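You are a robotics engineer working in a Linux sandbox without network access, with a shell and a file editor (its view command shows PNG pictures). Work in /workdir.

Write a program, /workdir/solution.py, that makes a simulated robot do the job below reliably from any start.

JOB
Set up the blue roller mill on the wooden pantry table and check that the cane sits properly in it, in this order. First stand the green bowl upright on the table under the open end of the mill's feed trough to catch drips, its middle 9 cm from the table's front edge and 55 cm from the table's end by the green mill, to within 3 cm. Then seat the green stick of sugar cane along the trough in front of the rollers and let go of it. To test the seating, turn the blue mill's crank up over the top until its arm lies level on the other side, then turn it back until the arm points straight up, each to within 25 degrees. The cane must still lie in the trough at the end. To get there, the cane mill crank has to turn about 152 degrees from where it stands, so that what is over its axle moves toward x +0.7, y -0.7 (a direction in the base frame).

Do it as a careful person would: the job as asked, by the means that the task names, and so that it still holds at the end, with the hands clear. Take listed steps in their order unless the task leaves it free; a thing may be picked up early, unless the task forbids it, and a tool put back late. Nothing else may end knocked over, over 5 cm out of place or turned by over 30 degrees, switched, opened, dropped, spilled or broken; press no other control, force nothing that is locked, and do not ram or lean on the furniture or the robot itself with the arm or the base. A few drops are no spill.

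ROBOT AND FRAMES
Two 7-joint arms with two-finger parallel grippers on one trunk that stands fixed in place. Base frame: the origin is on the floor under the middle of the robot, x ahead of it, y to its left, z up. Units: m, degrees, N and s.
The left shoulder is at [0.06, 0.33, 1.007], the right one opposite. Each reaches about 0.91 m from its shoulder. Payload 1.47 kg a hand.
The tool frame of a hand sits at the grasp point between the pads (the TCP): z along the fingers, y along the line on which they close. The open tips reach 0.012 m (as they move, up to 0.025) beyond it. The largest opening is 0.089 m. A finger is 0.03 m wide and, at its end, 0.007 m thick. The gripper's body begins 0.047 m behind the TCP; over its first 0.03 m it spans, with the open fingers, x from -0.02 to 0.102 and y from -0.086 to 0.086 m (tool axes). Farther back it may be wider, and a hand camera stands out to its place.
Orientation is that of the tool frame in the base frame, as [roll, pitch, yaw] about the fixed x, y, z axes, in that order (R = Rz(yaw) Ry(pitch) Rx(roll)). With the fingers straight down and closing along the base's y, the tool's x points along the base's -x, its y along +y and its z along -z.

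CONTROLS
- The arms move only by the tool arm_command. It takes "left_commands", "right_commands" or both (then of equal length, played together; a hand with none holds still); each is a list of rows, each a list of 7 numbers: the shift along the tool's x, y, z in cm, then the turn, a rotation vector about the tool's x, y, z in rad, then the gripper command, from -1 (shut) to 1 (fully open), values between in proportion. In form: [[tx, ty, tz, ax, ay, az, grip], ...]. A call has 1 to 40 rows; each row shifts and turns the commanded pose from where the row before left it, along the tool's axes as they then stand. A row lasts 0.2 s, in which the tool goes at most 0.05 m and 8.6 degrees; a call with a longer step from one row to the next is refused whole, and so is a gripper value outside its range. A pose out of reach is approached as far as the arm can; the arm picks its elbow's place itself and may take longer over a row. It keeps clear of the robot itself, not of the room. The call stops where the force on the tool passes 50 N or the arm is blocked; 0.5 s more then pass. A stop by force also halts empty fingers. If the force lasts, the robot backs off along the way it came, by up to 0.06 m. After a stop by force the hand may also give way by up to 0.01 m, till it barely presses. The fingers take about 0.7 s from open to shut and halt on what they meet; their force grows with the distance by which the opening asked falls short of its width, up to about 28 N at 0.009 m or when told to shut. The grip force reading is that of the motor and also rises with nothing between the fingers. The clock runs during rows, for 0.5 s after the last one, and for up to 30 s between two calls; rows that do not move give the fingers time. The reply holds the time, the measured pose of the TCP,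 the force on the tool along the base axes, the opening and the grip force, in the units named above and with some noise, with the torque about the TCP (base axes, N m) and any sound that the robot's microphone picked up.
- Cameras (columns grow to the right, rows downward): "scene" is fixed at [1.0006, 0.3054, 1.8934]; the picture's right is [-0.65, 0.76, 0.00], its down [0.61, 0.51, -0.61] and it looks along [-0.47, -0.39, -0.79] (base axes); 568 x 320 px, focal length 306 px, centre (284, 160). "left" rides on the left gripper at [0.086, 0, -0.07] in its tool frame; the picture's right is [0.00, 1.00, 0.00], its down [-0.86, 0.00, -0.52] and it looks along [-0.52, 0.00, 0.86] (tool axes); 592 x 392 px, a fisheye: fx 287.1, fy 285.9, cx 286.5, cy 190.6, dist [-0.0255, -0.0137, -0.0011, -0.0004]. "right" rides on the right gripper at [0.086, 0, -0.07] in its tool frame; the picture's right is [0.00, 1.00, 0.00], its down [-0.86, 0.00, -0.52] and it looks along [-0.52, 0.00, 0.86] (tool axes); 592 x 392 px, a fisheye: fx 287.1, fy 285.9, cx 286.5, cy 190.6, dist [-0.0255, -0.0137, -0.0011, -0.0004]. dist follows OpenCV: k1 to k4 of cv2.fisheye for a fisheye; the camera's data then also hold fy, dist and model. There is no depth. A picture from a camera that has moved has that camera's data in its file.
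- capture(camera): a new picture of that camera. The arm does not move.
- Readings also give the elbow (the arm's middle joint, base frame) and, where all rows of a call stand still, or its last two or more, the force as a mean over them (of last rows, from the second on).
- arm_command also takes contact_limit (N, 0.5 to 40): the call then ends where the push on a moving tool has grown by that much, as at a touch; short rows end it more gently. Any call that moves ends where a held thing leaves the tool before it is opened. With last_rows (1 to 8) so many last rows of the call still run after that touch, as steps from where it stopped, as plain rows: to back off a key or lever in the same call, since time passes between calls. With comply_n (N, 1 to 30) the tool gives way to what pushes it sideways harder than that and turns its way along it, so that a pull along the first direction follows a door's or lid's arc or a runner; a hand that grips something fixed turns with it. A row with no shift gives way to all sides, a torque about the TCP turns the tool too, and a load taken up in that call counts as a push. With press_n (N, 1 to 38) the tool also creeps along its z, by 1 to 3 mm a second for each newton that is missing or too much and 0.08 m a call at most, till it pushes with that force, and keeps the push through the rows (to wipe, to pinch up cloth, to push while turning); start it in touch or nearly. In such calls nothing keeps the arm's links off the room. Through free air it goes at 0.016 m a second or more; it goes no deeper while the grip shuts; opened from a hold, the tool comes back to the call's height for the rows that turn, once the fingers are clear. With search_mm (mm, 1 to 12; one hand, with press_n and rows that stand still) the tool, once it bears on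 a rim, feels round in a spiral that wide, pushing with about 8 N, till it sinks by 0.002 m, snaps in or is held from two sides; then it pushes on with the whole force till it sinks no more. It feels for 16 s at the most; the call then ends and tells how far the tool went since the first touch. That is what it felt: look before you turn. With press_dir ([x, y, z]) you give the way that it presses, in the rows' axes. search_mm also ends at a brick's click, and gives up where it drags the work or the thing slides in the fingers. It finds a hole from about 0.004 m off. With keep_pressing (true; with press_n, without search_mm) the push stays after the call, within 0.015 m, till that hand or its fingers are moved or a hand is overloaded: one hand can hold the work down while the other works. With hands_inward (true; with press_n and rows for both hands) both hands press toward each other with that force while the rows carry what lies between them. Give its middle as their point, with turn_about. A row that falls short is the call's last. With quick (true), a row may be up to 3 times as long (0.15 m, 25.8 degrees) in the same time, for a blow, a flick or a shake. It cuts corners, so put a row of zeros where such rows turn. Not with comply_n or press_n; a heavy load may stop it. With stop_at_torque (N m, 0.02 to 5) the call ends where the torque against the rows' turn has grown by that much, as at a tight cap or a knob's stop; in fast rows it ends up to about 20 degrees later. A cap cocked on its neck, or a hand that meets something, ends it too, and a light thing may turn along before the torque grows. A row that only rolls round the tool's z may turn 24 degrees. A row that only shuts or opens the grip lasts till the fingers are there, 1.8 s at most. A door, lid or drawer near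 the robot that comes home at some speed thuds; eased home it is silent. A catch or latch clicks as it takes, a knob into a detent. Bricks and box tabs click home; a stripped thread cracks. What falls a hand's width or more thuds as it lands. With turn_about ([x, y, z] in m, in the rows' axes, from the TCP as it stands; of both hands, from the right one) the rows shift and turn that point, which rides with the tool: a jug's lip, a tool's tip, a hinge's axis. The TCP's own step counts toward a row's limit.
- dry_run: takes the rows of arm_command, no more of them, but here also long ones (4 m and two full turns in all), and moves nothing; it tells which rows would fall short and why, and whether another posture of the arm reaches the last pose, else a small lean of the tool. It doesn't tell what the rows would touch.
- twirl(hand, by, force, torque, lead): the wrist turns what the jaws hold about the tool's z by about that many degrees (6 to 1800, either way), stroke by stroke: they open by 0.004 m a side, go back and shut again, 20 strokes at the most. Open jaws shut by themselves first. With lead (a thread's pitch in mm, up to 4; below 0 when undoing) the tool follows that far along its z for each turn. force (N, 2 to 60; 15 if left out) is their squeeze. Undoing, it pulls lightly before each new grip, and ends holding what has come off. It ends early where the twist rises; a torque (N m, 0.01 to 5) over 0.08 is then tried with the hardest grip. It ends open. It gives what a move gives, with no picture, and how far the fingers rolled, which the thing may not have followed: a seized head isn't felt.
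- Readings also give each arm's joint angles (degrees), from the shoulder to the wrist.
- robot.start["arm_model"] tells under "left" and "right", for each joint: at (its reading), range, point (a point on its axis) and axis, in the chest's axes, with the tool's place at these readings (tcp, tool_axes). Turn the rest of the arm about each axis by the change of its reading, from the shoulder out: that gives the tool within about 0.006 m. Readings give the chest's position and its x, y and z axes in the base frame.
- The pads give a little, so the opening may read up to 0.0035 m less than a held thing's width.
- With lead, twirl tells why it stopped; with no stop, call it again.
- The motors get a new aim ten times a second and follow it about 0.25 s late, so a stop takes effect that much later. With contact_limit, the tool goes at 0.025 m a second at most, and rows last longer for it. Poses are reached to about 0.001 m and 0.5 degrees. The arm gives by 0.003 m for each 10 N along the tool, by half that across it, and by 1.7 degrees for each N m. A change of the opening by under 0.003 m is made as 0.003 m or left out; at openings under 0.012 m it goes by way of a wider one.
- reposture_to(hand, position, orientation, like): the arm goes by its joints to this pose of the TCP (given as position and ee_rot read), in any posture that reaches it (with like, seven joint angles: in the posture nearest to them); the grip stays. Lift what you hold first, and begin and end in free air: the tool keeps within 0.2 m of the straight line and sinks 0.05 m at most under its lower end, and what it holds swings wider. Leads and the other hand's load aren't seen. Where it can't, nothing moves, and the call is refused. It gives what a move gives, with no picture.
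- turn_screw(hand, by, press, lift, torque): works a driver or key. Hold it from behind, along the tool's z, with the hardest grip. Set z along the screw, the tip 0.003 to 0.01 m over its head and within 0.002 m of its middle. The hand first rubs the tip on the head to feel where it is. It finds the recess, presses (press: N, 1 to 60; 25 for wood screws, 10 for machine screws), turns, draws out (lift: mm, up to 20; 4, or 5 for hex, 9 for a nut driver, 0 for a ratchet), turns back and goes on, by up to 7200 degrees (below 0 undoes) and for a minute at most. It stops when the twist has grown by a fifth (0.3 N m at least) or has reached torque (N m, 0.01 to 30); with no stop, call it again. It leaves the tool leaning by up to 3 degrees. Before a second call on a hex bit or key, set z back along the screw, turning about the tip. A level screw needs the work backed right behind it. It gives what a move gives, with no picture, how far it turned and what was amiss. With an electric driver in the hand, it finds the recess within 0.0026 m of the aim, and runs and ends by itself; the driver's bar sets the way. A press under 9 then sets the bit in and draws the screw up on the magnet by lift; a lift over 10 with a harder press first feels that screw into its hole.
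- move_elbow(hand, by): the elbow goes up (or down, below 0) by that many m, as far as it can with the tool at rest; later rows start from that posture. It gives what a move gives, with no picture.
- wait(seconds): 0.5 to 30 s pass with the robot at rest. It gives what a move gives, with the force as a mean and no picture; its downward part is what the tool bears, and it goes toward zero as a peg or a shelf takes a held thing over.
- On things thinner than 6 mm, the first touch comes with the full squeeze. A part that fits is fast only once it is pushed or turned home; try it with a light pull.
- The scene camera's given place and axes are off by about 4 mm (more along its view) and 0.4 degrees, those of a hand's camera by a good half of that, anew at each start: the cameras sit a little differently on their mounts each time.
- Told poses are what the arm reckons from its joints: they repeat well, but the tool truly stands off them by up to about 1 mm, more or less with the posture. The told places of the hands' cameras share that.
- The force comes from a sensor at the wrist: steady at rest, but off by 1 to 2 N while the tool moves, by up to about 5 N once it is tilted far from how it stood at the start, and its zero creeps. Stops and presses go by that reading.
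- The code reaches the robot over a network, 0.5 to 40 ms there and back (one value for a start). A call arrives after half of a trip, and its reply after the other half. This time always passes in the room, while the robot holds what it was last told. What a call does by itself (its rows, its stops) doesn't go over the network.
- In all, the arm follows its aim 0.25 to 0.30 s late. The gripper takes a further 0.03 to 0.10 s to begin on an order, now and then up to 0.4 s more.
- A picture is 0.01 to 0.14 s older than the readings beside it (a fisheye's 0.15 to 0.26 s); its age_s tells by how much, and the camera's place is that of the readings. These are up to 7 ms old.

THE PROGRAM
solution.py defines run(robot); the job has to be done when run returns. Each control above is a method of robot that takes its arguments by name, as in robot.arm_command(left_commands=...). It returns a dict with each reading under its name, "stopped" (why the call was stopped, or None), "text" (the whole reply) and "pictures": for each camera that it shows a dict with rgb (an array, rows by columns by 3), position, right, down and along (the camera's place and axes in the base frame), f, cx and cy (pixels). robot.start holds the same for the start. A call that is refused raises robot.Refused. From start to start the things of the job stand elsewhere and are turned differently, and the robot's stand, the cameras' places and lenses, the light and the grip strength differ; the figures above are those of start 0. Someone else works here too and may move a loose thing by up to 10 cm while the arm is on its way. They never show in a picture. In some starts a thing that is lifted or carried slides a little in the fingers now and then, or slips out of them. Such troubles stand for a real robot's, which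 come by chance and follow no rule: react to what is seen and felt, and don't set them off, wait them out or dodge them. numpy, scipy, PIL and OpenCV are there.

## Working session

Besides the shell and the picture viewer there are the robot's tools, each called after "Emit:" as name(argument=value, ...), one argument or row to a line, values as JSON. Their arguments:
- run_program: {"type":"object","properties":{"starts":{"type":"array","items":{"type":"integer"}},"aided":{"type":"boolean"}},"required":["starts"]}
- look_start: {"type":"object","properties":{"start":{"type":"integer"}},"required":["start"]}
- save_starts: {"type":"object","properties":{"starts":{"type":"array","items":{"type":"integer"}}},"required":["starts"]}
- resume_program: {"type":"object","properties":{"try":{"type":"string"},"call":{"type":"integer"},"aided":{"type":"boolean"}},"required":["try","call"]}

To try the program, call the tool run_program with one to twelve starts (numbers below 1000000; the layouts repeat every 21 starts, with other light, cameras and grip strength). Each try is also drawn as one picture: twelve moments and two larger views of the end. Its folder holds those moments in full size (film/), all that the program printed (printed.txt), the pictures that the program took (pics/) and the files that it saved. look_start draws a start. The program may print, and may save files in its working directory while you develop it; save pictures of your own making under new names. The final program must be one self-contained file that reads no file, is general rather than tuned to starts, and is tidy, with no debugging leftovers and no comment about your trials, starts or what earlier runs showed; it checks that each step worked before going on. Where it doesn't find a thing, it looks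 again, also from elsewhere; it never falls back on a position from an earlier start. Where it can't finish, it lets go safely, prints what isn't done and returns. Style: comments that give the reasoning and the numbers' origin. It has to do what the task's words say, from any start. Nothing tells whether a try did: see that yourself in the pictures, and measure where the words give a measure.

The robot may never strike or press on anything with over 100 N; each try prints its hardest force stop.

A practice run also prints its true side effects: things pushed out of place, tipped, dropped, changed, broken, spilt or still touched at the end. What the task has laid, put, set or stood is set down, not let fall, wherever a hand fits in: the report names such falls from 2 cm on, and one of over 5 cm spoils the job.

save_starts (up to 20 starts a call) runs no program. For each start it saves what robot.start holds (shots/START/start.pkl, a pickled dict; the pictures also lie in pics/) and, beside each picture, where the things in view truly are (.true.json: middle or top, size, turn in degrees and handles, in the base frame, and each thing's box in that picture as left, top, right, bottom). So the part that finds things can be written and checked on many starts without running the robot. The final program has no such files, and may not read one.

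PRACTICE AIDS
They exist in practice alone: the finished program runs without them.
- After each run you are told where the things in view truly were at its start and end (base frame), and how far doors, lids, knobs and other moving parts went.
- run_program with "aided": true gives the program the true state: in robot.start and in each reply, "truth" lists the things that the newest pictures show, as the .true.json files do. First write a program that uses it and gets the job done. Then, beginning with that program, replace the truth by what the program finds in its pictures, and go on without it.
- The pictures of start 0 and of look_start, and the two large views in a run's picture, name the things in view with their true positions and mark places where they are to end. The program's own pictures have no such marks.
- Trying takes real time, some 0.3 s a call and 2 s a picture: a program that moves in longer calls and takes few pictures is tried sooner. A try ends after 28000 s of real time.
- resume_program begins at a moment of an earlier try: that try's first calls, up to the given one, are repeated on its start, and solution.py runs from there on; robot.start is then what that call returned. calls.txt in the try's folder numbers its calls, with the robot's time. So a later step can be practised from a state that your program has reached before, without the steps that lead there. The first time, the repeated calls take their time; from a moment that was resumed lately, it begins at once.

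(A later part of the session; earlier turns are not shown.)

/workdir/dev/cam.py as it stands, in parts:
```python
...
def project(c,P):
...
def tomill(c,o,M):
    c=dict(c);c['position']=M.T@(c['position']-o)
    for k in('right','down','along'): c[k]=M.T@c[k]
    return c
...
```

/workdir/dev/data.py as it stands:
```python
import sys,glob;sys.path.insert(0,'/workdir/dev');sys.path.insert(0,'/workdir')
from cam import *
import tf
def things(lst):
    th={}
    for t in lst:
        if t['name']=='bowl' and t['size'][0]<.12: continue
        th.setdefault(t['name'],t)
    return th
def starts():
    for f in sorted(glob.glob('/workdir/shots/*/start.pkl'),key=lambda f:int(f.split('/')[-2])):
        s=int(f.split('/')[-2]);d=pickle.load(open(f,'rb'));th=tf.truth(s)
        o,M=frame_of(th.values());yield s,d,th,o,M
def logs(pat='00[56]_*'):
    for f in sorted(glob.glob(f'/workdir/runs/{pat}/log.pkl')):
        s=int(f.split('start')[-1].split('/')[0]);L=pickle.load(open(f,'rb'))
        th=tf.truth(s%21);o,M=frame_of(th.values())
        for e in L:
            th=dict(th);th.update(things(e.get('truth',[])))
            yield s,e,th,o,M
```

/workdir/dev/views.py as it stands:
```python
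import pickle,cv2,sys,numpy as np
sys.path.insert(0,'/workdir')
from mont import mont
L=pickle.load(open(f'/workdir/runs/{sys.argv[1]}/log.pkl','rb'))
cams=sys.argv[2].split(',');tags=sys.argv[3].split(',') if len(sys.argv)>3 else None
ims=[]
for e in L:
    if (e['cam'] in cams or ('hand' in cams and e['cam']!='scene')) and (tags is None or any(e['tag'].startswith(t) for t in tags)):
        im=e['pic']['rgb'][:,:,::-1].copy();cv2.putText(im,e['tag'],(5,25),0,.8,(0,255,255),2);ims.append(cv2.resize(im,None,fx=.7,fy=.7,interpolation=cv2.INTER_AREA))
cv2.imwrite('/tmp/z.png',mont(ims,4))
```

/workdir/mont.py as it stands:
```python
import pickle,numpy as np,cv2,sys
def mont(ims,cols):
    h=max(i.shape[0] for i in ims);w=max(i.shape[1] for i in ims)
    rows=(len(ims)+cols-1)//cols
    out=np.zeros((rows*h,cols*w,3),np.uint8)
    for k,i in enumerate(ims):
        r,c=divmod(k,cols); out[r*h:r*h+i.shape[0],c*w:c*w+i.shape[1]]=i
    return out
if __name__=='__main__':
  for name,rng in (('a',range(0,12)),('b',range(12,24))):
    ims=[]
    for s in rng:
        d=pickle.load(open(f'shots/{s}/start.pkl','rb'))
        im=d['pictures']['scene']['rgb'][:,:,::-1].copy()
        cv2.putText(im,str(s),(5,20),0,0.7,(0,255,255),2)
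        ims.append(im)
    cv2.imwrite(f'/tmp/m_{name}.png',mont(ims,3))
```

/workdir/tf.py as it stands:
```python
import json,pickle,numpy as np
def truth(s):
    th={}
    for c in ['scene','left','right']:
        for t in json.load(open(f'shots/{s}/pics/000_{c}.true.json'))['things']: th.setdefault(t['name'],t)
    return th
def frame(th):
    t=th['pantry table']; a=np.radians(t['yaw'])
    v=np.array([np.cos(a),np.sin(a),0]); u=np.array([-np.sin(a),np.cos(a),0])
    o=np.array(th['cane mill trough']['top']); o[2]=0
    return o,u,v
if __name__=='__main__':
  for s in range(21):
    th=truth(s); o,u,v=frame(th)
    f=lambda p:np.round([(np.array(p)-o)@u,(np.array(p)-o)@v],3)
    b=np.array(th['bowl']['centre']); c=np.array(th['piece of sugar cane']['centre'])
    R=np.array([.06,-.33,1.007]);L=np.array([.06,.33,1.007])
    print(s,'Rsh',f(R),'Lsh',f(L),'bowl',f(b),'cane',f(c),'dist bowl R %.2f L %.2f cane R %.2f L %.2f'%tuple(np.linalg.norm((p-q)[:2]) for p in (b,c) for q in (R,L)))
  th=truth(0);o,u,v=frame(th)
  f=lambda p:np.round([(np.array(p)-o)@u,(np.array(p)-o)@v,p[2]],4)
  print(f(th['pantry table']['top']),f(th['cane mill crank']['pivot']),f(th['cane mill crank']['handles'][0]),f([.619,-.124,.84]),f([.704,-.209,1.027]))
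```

View /tmp/z.png

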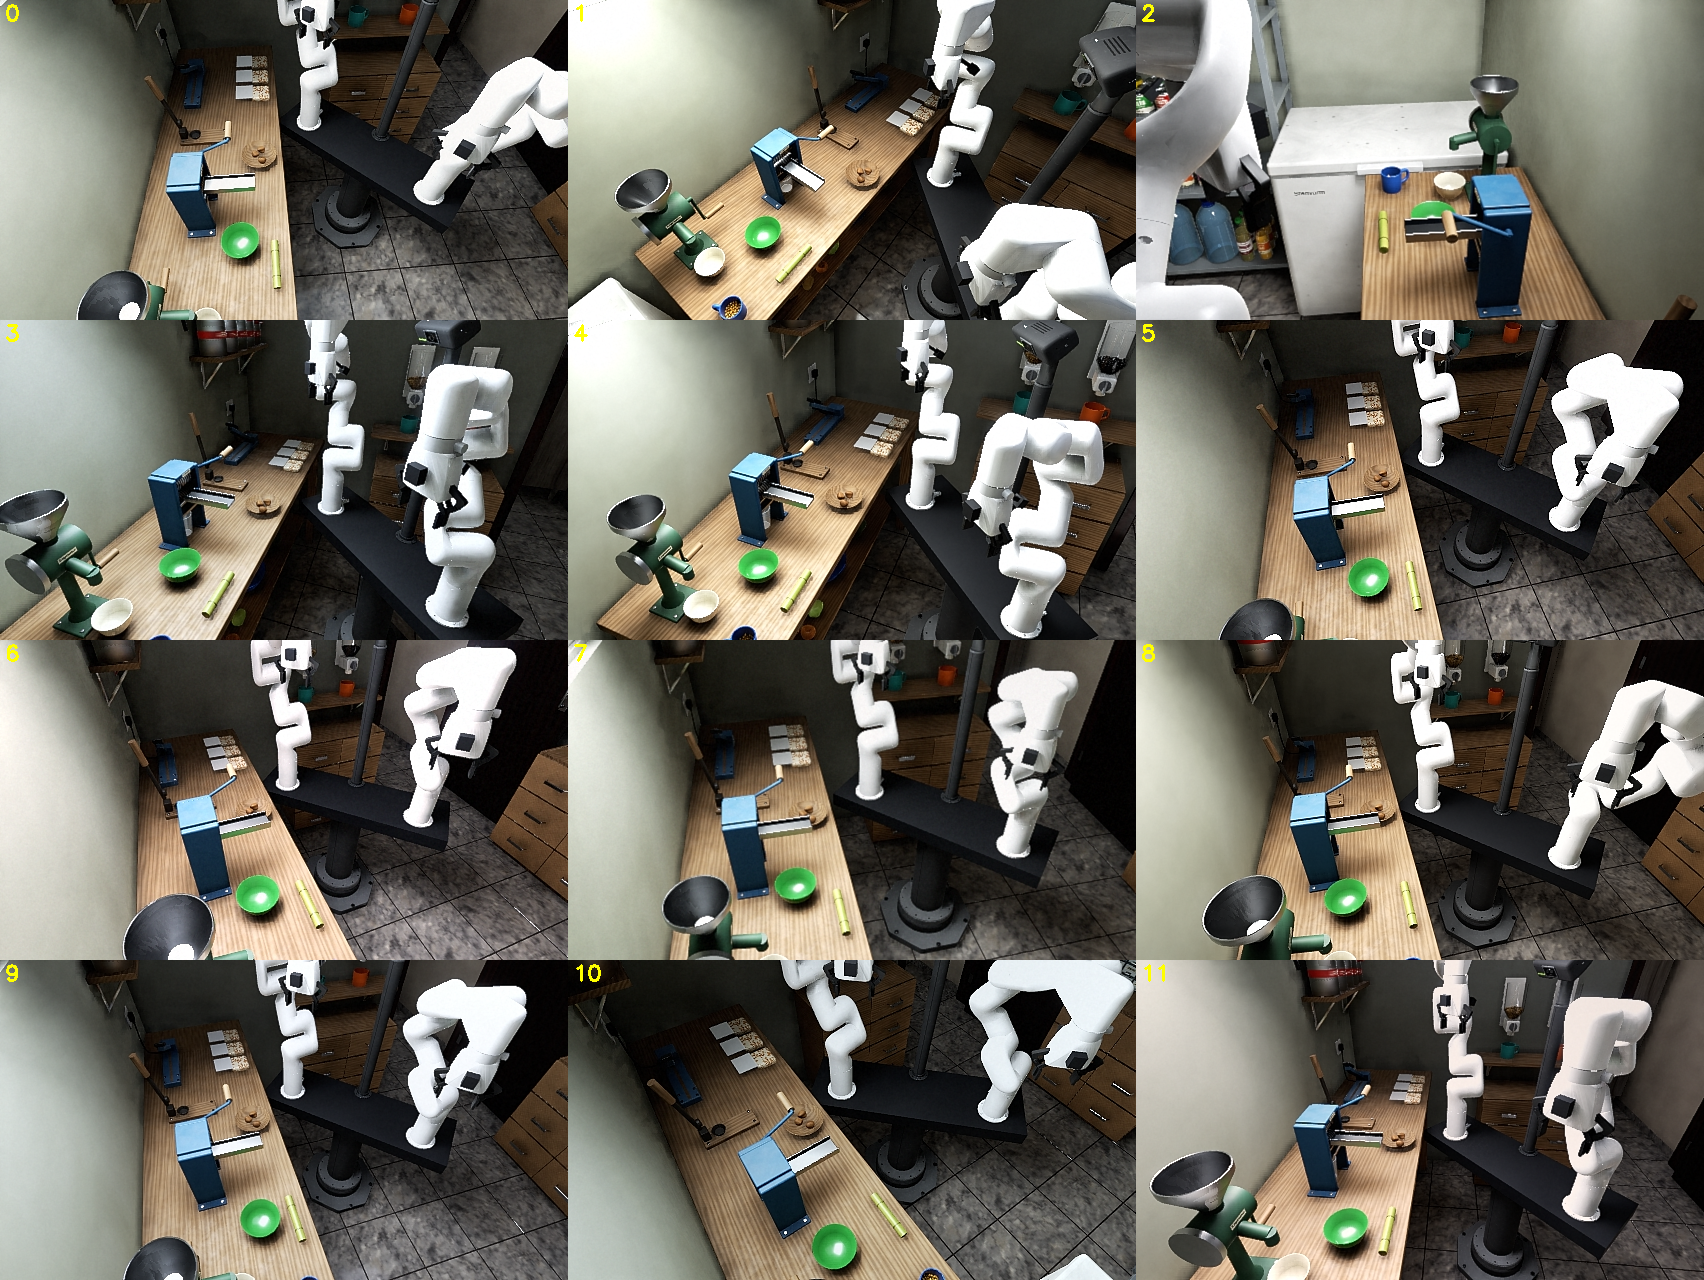

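View /tmp/y.png

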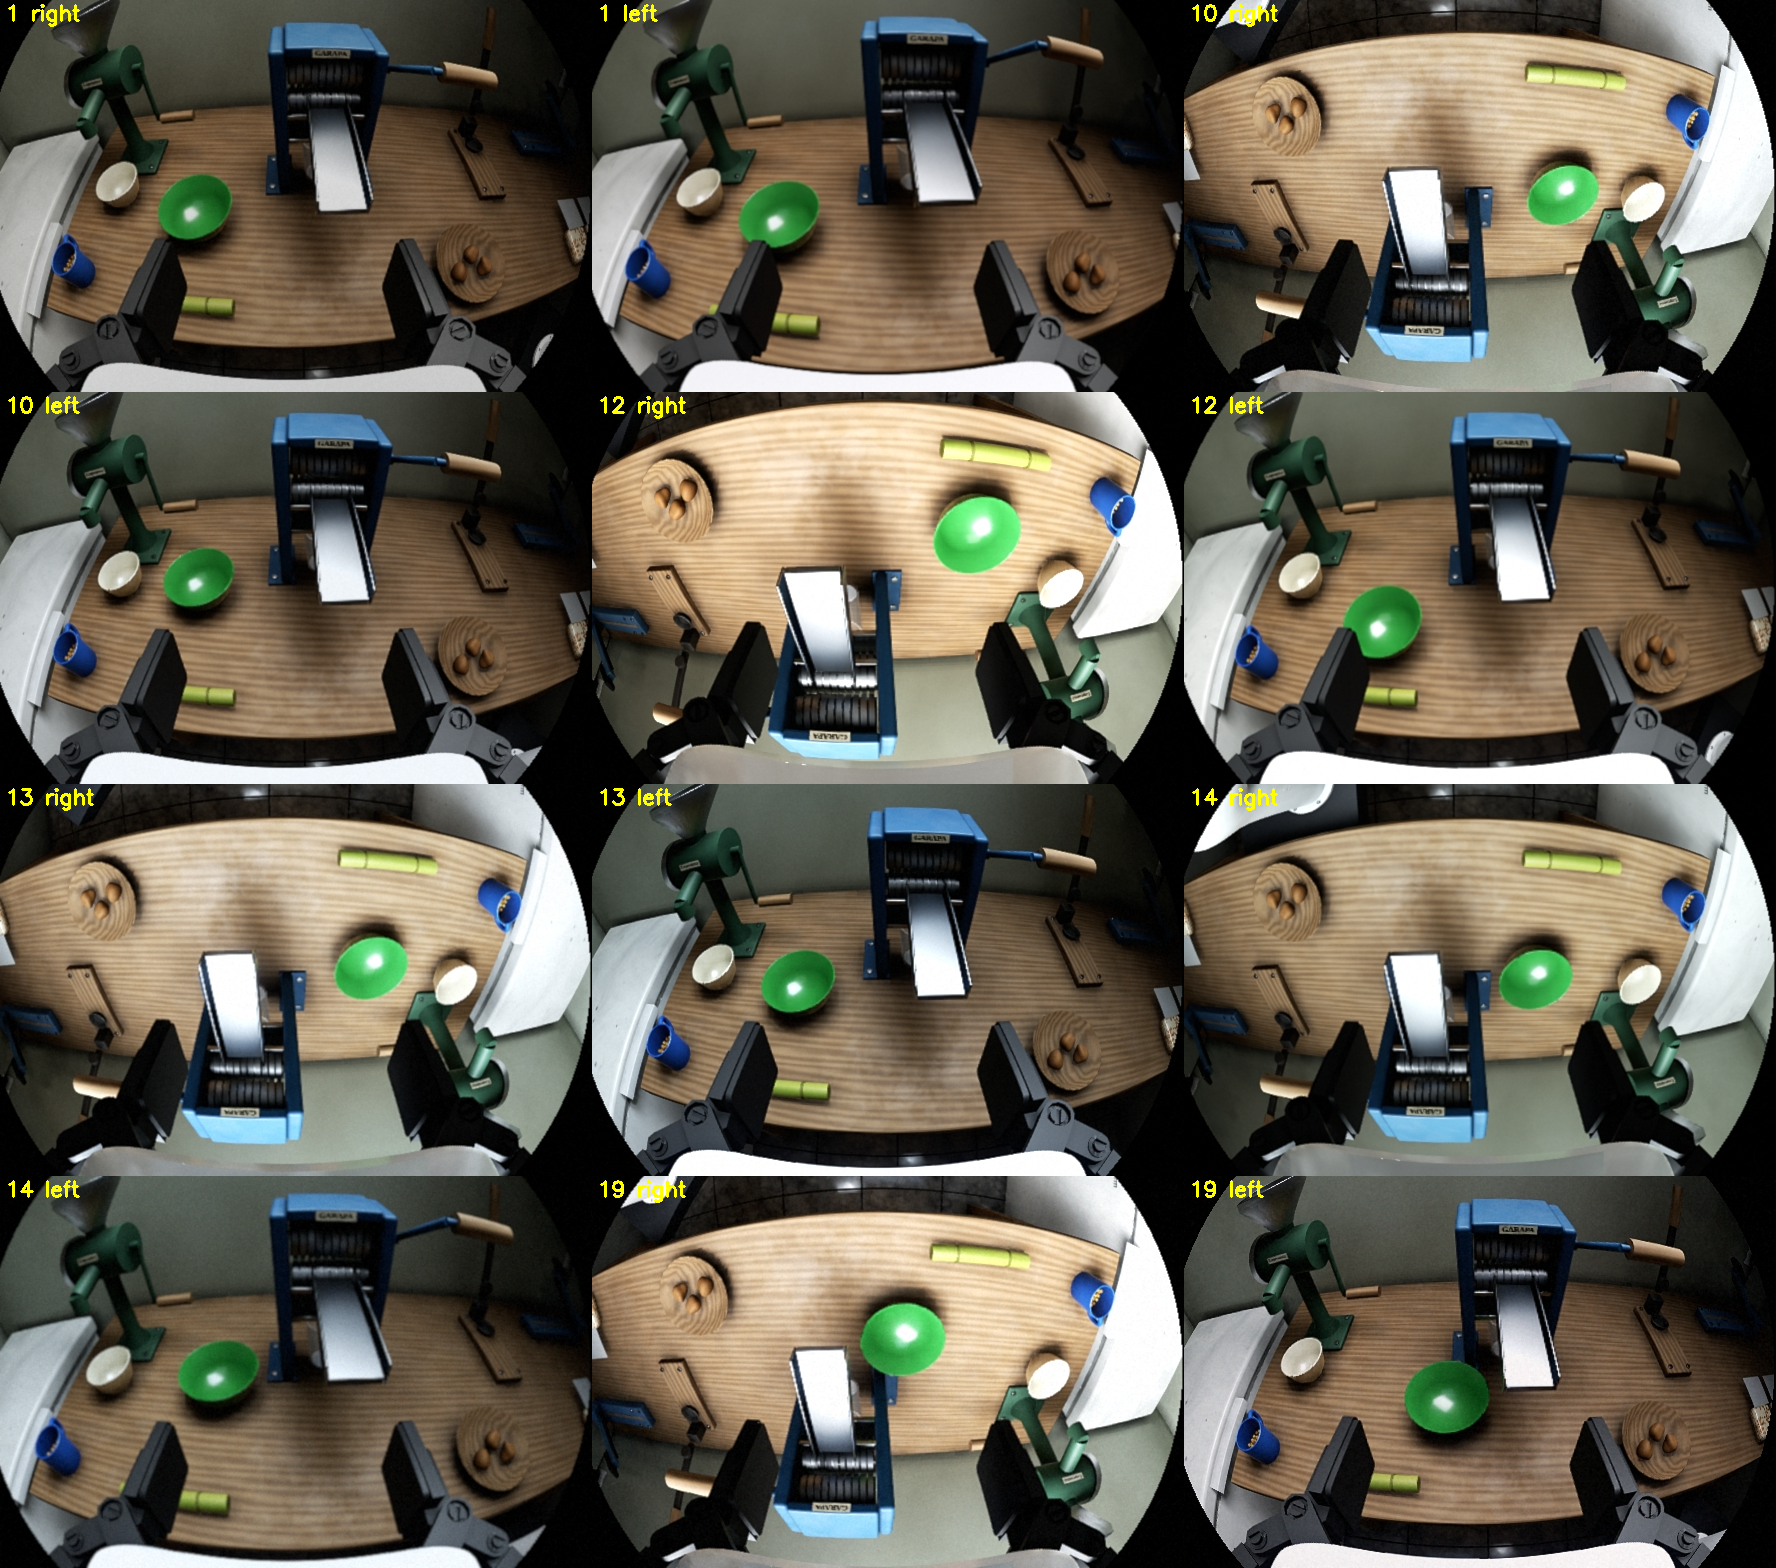

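```bash
cd /workdir && cat > /tmp/a.py <<'E'
import sys;sys.path.insert(0,'/workdir/dev')
from data import *
np.set_printoptions(precision=2,suppress=True,linewidth=200)
def samp(c,P):
    uv=project(c,P);h,w=c['rgb'].shape[:2]
    ok=(uv[:,0]>0)&(uv[:,0]<w-1)&(uv[:,1]>0)&(uv[:,1]<h-1)
    uv=uv[ok].round().astype(int)
    return c['rgb'][uv[:,1],uv[:,0]]
def hsv(p): return cv2.cvtColor(p[None].astype(np.float32)/255,cv2.COLOR_RGB2HSV)[0]
res={}
def do(kind,c,th,o,M):
    c=tomill(c,o,M);loc=lambda p:M.T@(np.array(p)-o)
    g=np.random.default_rng(0).uniform(-1,1,(60,3))
    P={'lid':[.125,0,1.124]+g*[.03,.04,0]}
    if kind=='scene': P['side']=[.125,.073*np.sign(c['position'][1]),.97]+g*[.03,0,.08]
    b=loc(th['bowl']['centre']);P['bowl']=np.r_[b[:2],.896]+g*[.04,.04,0]
    t=th['piece of sugar cane'];d=M.T@[np.cos(np.radians(t['yaw'])),np.sin(np.radians(t['yaw'])),0]
    P['cane']=loc(t['centre'])+g[:,:1]*.07*d
    P['table']=[-.1,.0,.84]+g*[.08,.15,0]
    a=np.radians(th['cane mill crank']['now']-180)
    P['handle']=np.array([.125+.15*np.sin(a),-.135,1.074+.15*np.cos(a)])+g*[0,.03,0]
    P['corn']=[.12,.42,1.08]+g*[.01,.01,.01]
    for k,p in P.items():
        v=samp(c,p)
        if len(v)>10: res.setdefault((kind,k),[]).append(np.r_[np.median(hsv(v),0),np.median(v,0)])
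for s,d,th,o,M in starts(): do('scene',d['pictures']['scene'],th,o,M)
for s,e,th,o,M in logs():
    if e['tag']=='survey': do('survey',e['pic'],th,o,M)
for k,v in res.items():
    v=np.array(v);print(k,len(v),'H',np.percentile(v[:,0],[0,10,50,90,100]).round(),'S',np.percentile(v[:,1],[0,10,50,90,100]),'V',np.percentile(v[:,2],[0,10,50,90,100]),'rgb',np.median(v[:,3:],0))
E
python3 /tmp/a.py
```

```text
('scene', 'lid') 40 H [180. 197. 202. 204. 206.] S [0.19 0.27 0.33 0.44 0.6 ] V [0.69 0.85 0.96 1.   1.  ] rgb [162.   212.   244.25]
('scene', 'side') 40 H [199. 201. 205. 209. 216.] S [0.51 0.62 0.71 0.78 0.83] V [0.05 0.15 0.2  0.22 0.29] rgb [15.   36.   49.75]
('scene', 'bowl') 40 H [ 98. 125. 128. 131. 136.] S [0.09 0.58 0.63 0.67 0.73] V [0.28 0.65 0.74 0.83 0.9 ] rgb [ 68.5 187.5  82. ]
('scene', 'cane') 40 H [45. 58. 64. 72. 89.] S [0.13 0.18 0.33 0.53 0.57] V [0.45 0.71 0.89 1.   1.  ] rgb [216.75 226.   150.5 ]
('scene', 'table') 40 H [29. 30. 34. 37. 49.] S [0.12 0.24 0.31 0.35 0.47] V [0.59 0.69 0.82 0.92 0.99] rgb [209.5  182.75 147.  ]
('scene', 'handle') 40 H [30. 31. 37. 54. 60.] S [0.01 0.15 0.27 0.44 0.66] V [0.32 0.64 0.86 1.   1.  ] rgb [220.   196.5  164.75]
('scene', 'corn') 29 H [ 33. 101. 140. 153. 158.] S [0.01 0.15 0.43 0.55 0.64] V [0.09 0.1  0.29 0.75 0.89] rgb [42.5 74.5 55. ]
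('survey', 'lid') 20 H [193. 198. 207. 208. 209.] S [0.3  0.33 0.53 0.57 0.59] V [0.61 0.67 0.77 1.   1.  ] rgb [ 89.5  148.5  196.75]
('survey', 'bowl') 20 H [126. 126. 129. 131. 132.] S [0.6  0.63 0.71 0.73 0.76] V [0.41 0.44 0.56 0.82 0.89] rgb [ 40.25 142.    54.75]
('survey', 'cane') 20 H [62. 63. 69. 74. 90.] S [0.29 0.34 0.44 0.53 0.54] V [0.19 0.26 0.69 0.97 1.  ] rgb [157.5 177.   84.5]
('survey', 'table') 20 H [28. 29. 33. 36. 39.] S [0.21 0.24 0.29 0.4  0.42] V [0.47 0.5  0.58 0.89 0.94] rgb [147.75 120.5   94.25]
('survey', 'handle') 20 H [29. 30. 31. 34. 37.] S [0.25 0.3  0.45 0.57 0.63] V [0.02 0.18 0.44 0.73 0.8 ] rgb [111.75  88.25  60.75]
('survey', 'corn') 20 H [120. 124. 138. 150. 173.] S [0.13 0.4  0.49 0.6  0.64] V [0.03 0.03 0.06 0.16 0.22] rgb [ 6.   14.25  8.  ]
```

```bash
cd /workdir && python3 dev/views.py 006_start10 right,left && ls runs/006_start10 && python3 -c "
import pickle
L=pickle.load(open('runs/006_start10/log.pkl','rb'))
e=L[0];print(e['pic'].keys());print(e['last']['text'])
for t in e['truth']: print(t)
"
```

```text
calls.txt
film
film.png
log.pkl
pics
printed.txt
solution.py
dict_keys(['position', 'right', 'down', 'along', 'f', 'cx', 'cy', 'fy', 'dist', 'model', 'age_s', 'rgb'])
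clock: 1.9
left_position: [0.3274, 0.3296, 1.2296]
left_ee_rot: [179.9, 0.1, 179.8]
left_wrist_force: [0.0, 0.3, -0.1]
left_moment: [-0.04, 0.0, -0.01]
left_gripper_width: 0.0888
left_finger_force: 0.1
left_joint angles: [-64.2, -41.6, 29.6, 98.9, 21.5, 116.9, 148.8]
left_elbow: [0.0139, 0.1742, 1.2569]
right_position: [0.5218, -0.1643, 1.1998]
right_ee_rot: [178.0, 6.5, 134.9]
right_wrist_force: [0.2, -0.2, 0.0]
right_moment: [0.04, 0.02, -0.01]
right_gripper_width: 0.0888
right_finger_force: 0.1
right_joint angles: [31.8, 4.6, -10.1, 74.0, -4.4, 97.1, -114.0]
right_elbow: [0.129, -0.2981, 1.2951]
chest position: [0.0, 0.0001, 1.0072]
chest axes: [[1.0, 0.0001, 0.0], [-0.0001, 1.0, 0.0], [0.0, 0.0, 1.0]]
{'name': 'bowl', 'centre': [0.785, -0.193, 0.868], 'size': [0.13, 0.124, 0.056], 'yaw': -81.0, 'tilt': 0, 'foot_top_z': [0.84, 0.896]}
{'name': 'pantry table', 'top': [0.45, -0.563, 0.84], 'size': [0.5, 1.6], 'yaw': -45.0}
{'name': 'piece of sugar cane', 'centre': [0.646, -0.052, 0.853], 'size': [0.16, 0.026, 0.026], 'yaw': -135.0, 'tilt': 11, 'foot_top_z': [0.837, 0.868]}
{'name': 'cane mill trough', 'top': [0.588, -0.305, 1.027], 'size': [0.17, 0.048], 'yaw': -45.0}
{'name': 'cane mill crank', 'centre': [0.521, -0.405, 1.128], 'handles': [[0.488, -0.394, 1.144]], 'moves': 'turns', 'axis': [0.71, 0.71, 0.0], 'pivot': [0.622, -0.447, 1.074], 'now': 118.0, 'shut_open': [0.0, 360.0]}
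{'name': 'upper cane roller', 'centre': [0.676, -0.393, 1.074], 'moves': 'turns', 'axis': [0.71, 0.71, 0.0], 'pivot': [0.676, -0.393, 1.074], 'now': -118.0, 'shut_open': [0.0, 360.0]}
{'name': 'lower cane roller', 'centre': [0.676, -0.393, 1.006], 'moves': 'turns', 'axis': [0.71, 0.71, 0.0], 'pivot': [0.676, -0.393, 1.006], 'now': 118.0, 'shut_open': [0.0, 360.0]}
{'name': 'bar glass', 'centre': [0.676, -0.393, 0.887], 'size': [0.067, 0.064, 0.093], 'yaw': -45.0, 'tilt': 0, 'foot_top_z': [0.84, 0.933]}
{'name': 'walnut', 'centre': [0.355, -0.386, 0.856], 'size': [0.036, 0.031, 0.03], 'yaw': -48.0, 'tilt': 18, 'foot_top_z': [0.836, 0.877]}
```

View /tmp/z.png

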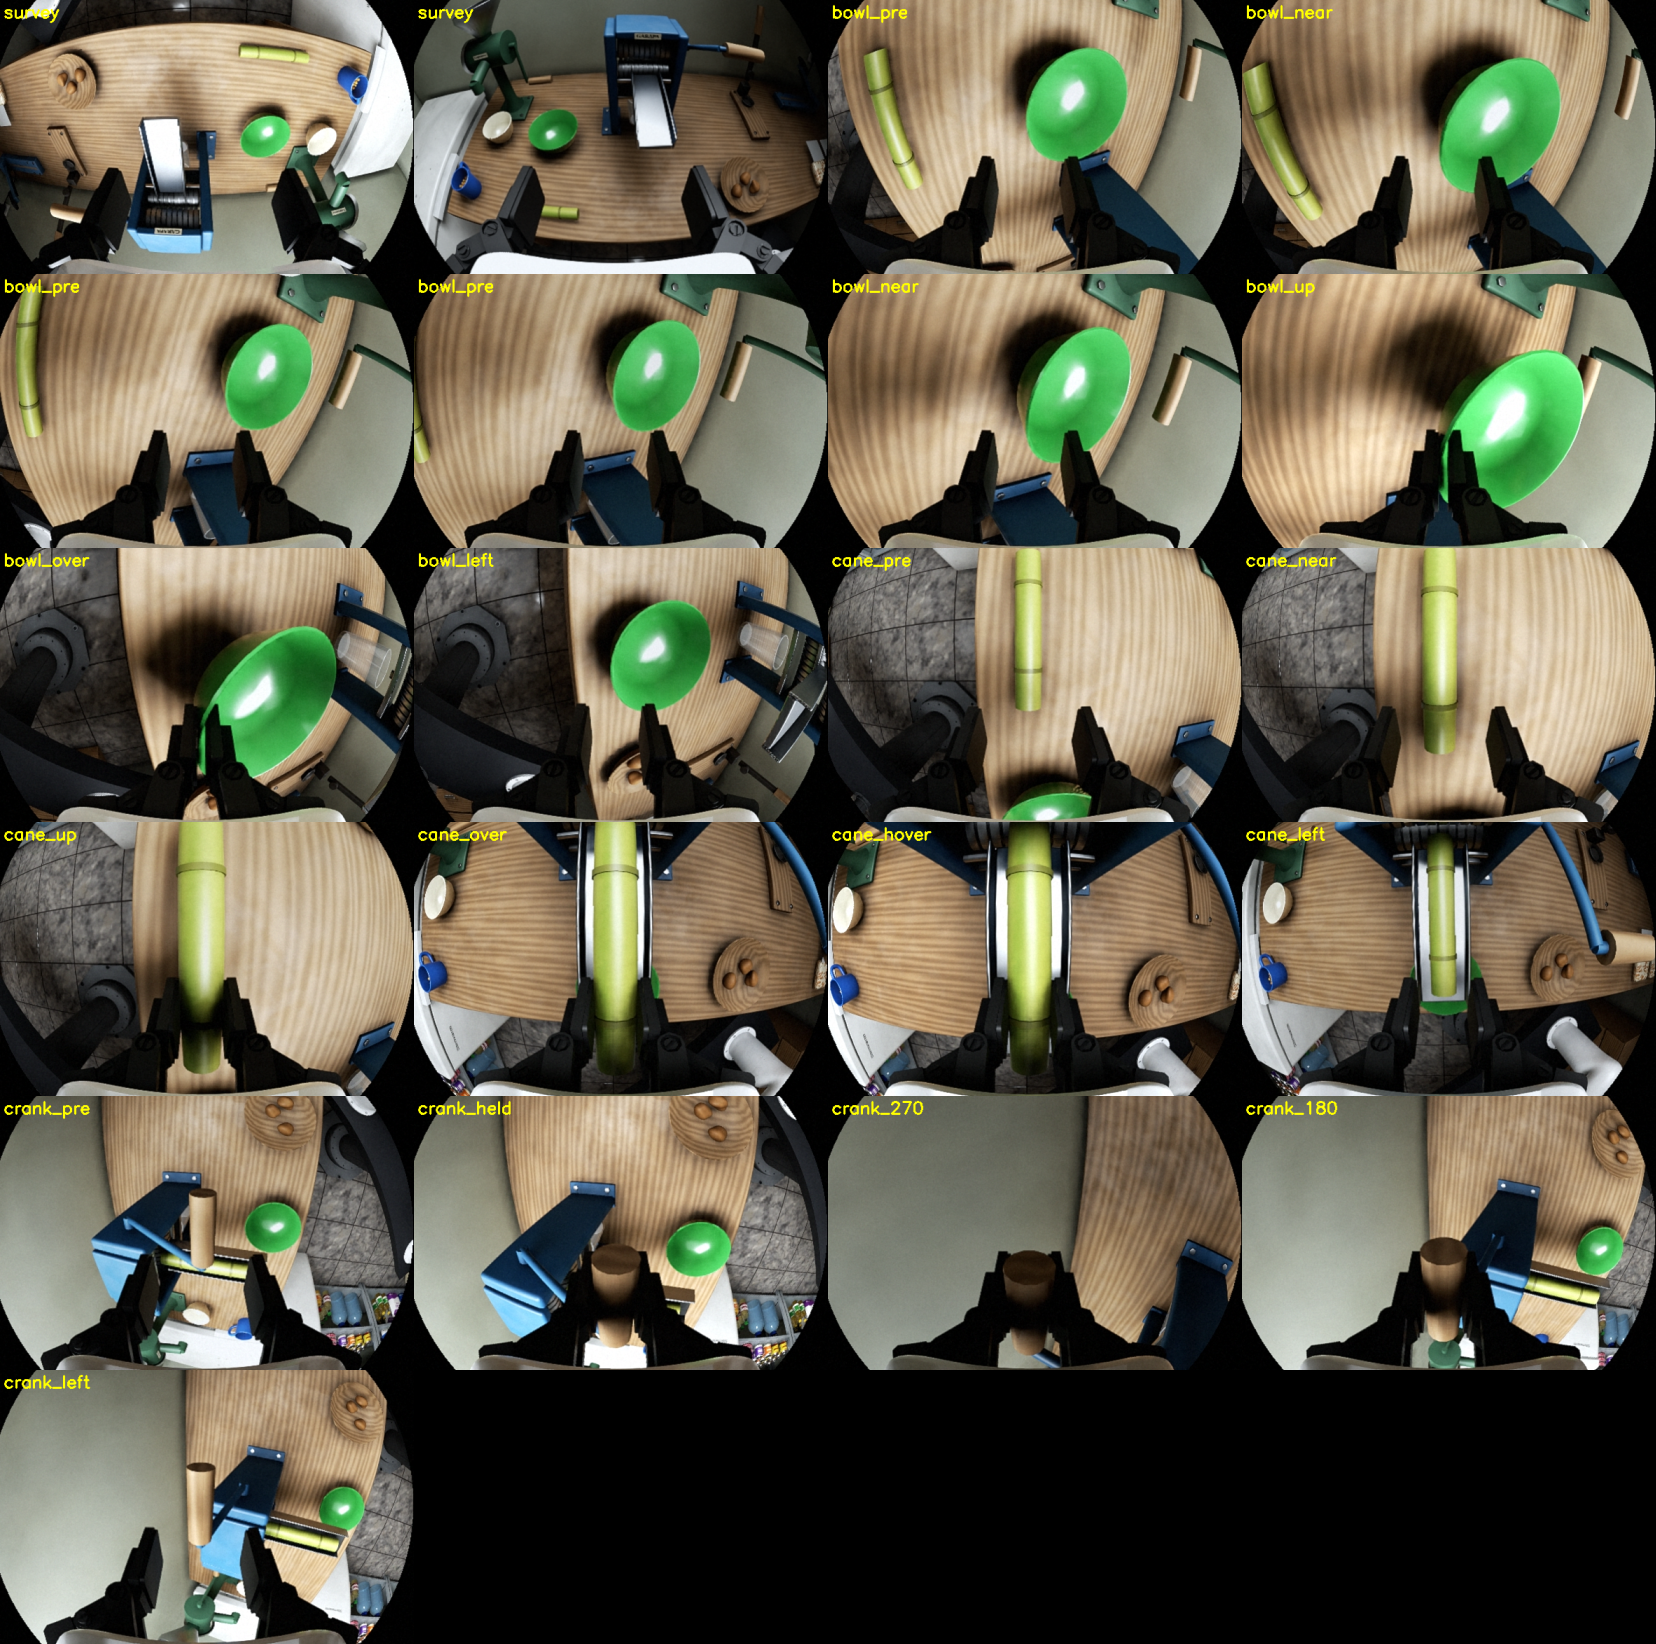

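```bash
cd /workdir
cat > /tmp/a.py <<'E'
import sys;sys.path.insert(0,'/workdir/dev')
from data import *
def ramp(x,a,b): return np.clip((x-a)/(b-a),0,1)
def maps(rgb):
    r,g,b=cv2.split(cv2.GaussianBlur(rgb.astype(np.float32),(0,0),.7))
    v=np.maximum(np.maximum(r,g),b)+12
    blue=ramp((b-r)/v,.08,.2)*ramp((b-g)/v,-.08,0)
    green=ramp((g-np.maximum(r,b))/v,.2,.4)
    cane=ramp((g-(r+b)/2)/v,.07,.14)*ramp((g-r)/v,.35,.25)
    wood=ramp((r-b)/v,.08,.16)*(1-cane)
    out=np.zeros(rgb.shape,np.float32)
    out+=blue[...,None]*[255,80,0]+green[...,None]*[0,255,0]+cane[...,None]*[0,255,255]+wood[...,None]*[40,60,120]
    return out.clip(0,255).astype(np.uint8)
if __name__=='__main__':
  ims=[]
  for s,d,th,o,M in starts():
    im=maps(d['pictures']['scene']['rgb']);cv2.putText(im,str(s),(5,20),0,0.7,(255,255,255),2);ims.append(cv2.resize(im,None,fx=.6,fy=.6,interpolation=cv2.INTER_AREA))
  cv2.imwrite('/tmp/z.png',mont(ims,5))
  ims=[]
  for s,e,th,o,M in logs('006_start1[03]'):
    if e['cam']!='scene':
        im=maps(e['pic']['rgb']);cv2.putText(im,f"{s} {e['tag']}",(5,20),0,0.7,(255,255,255),2);ims.append(cv2.resize(im,None,fx=.5,fy=.5,interpolation=cv2.INTER_AREA))
  cv2.imwrite('/tmp/y.png',mont(ims,6))
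E
python3 /tmp/a.py
```

```text
(no output)
```

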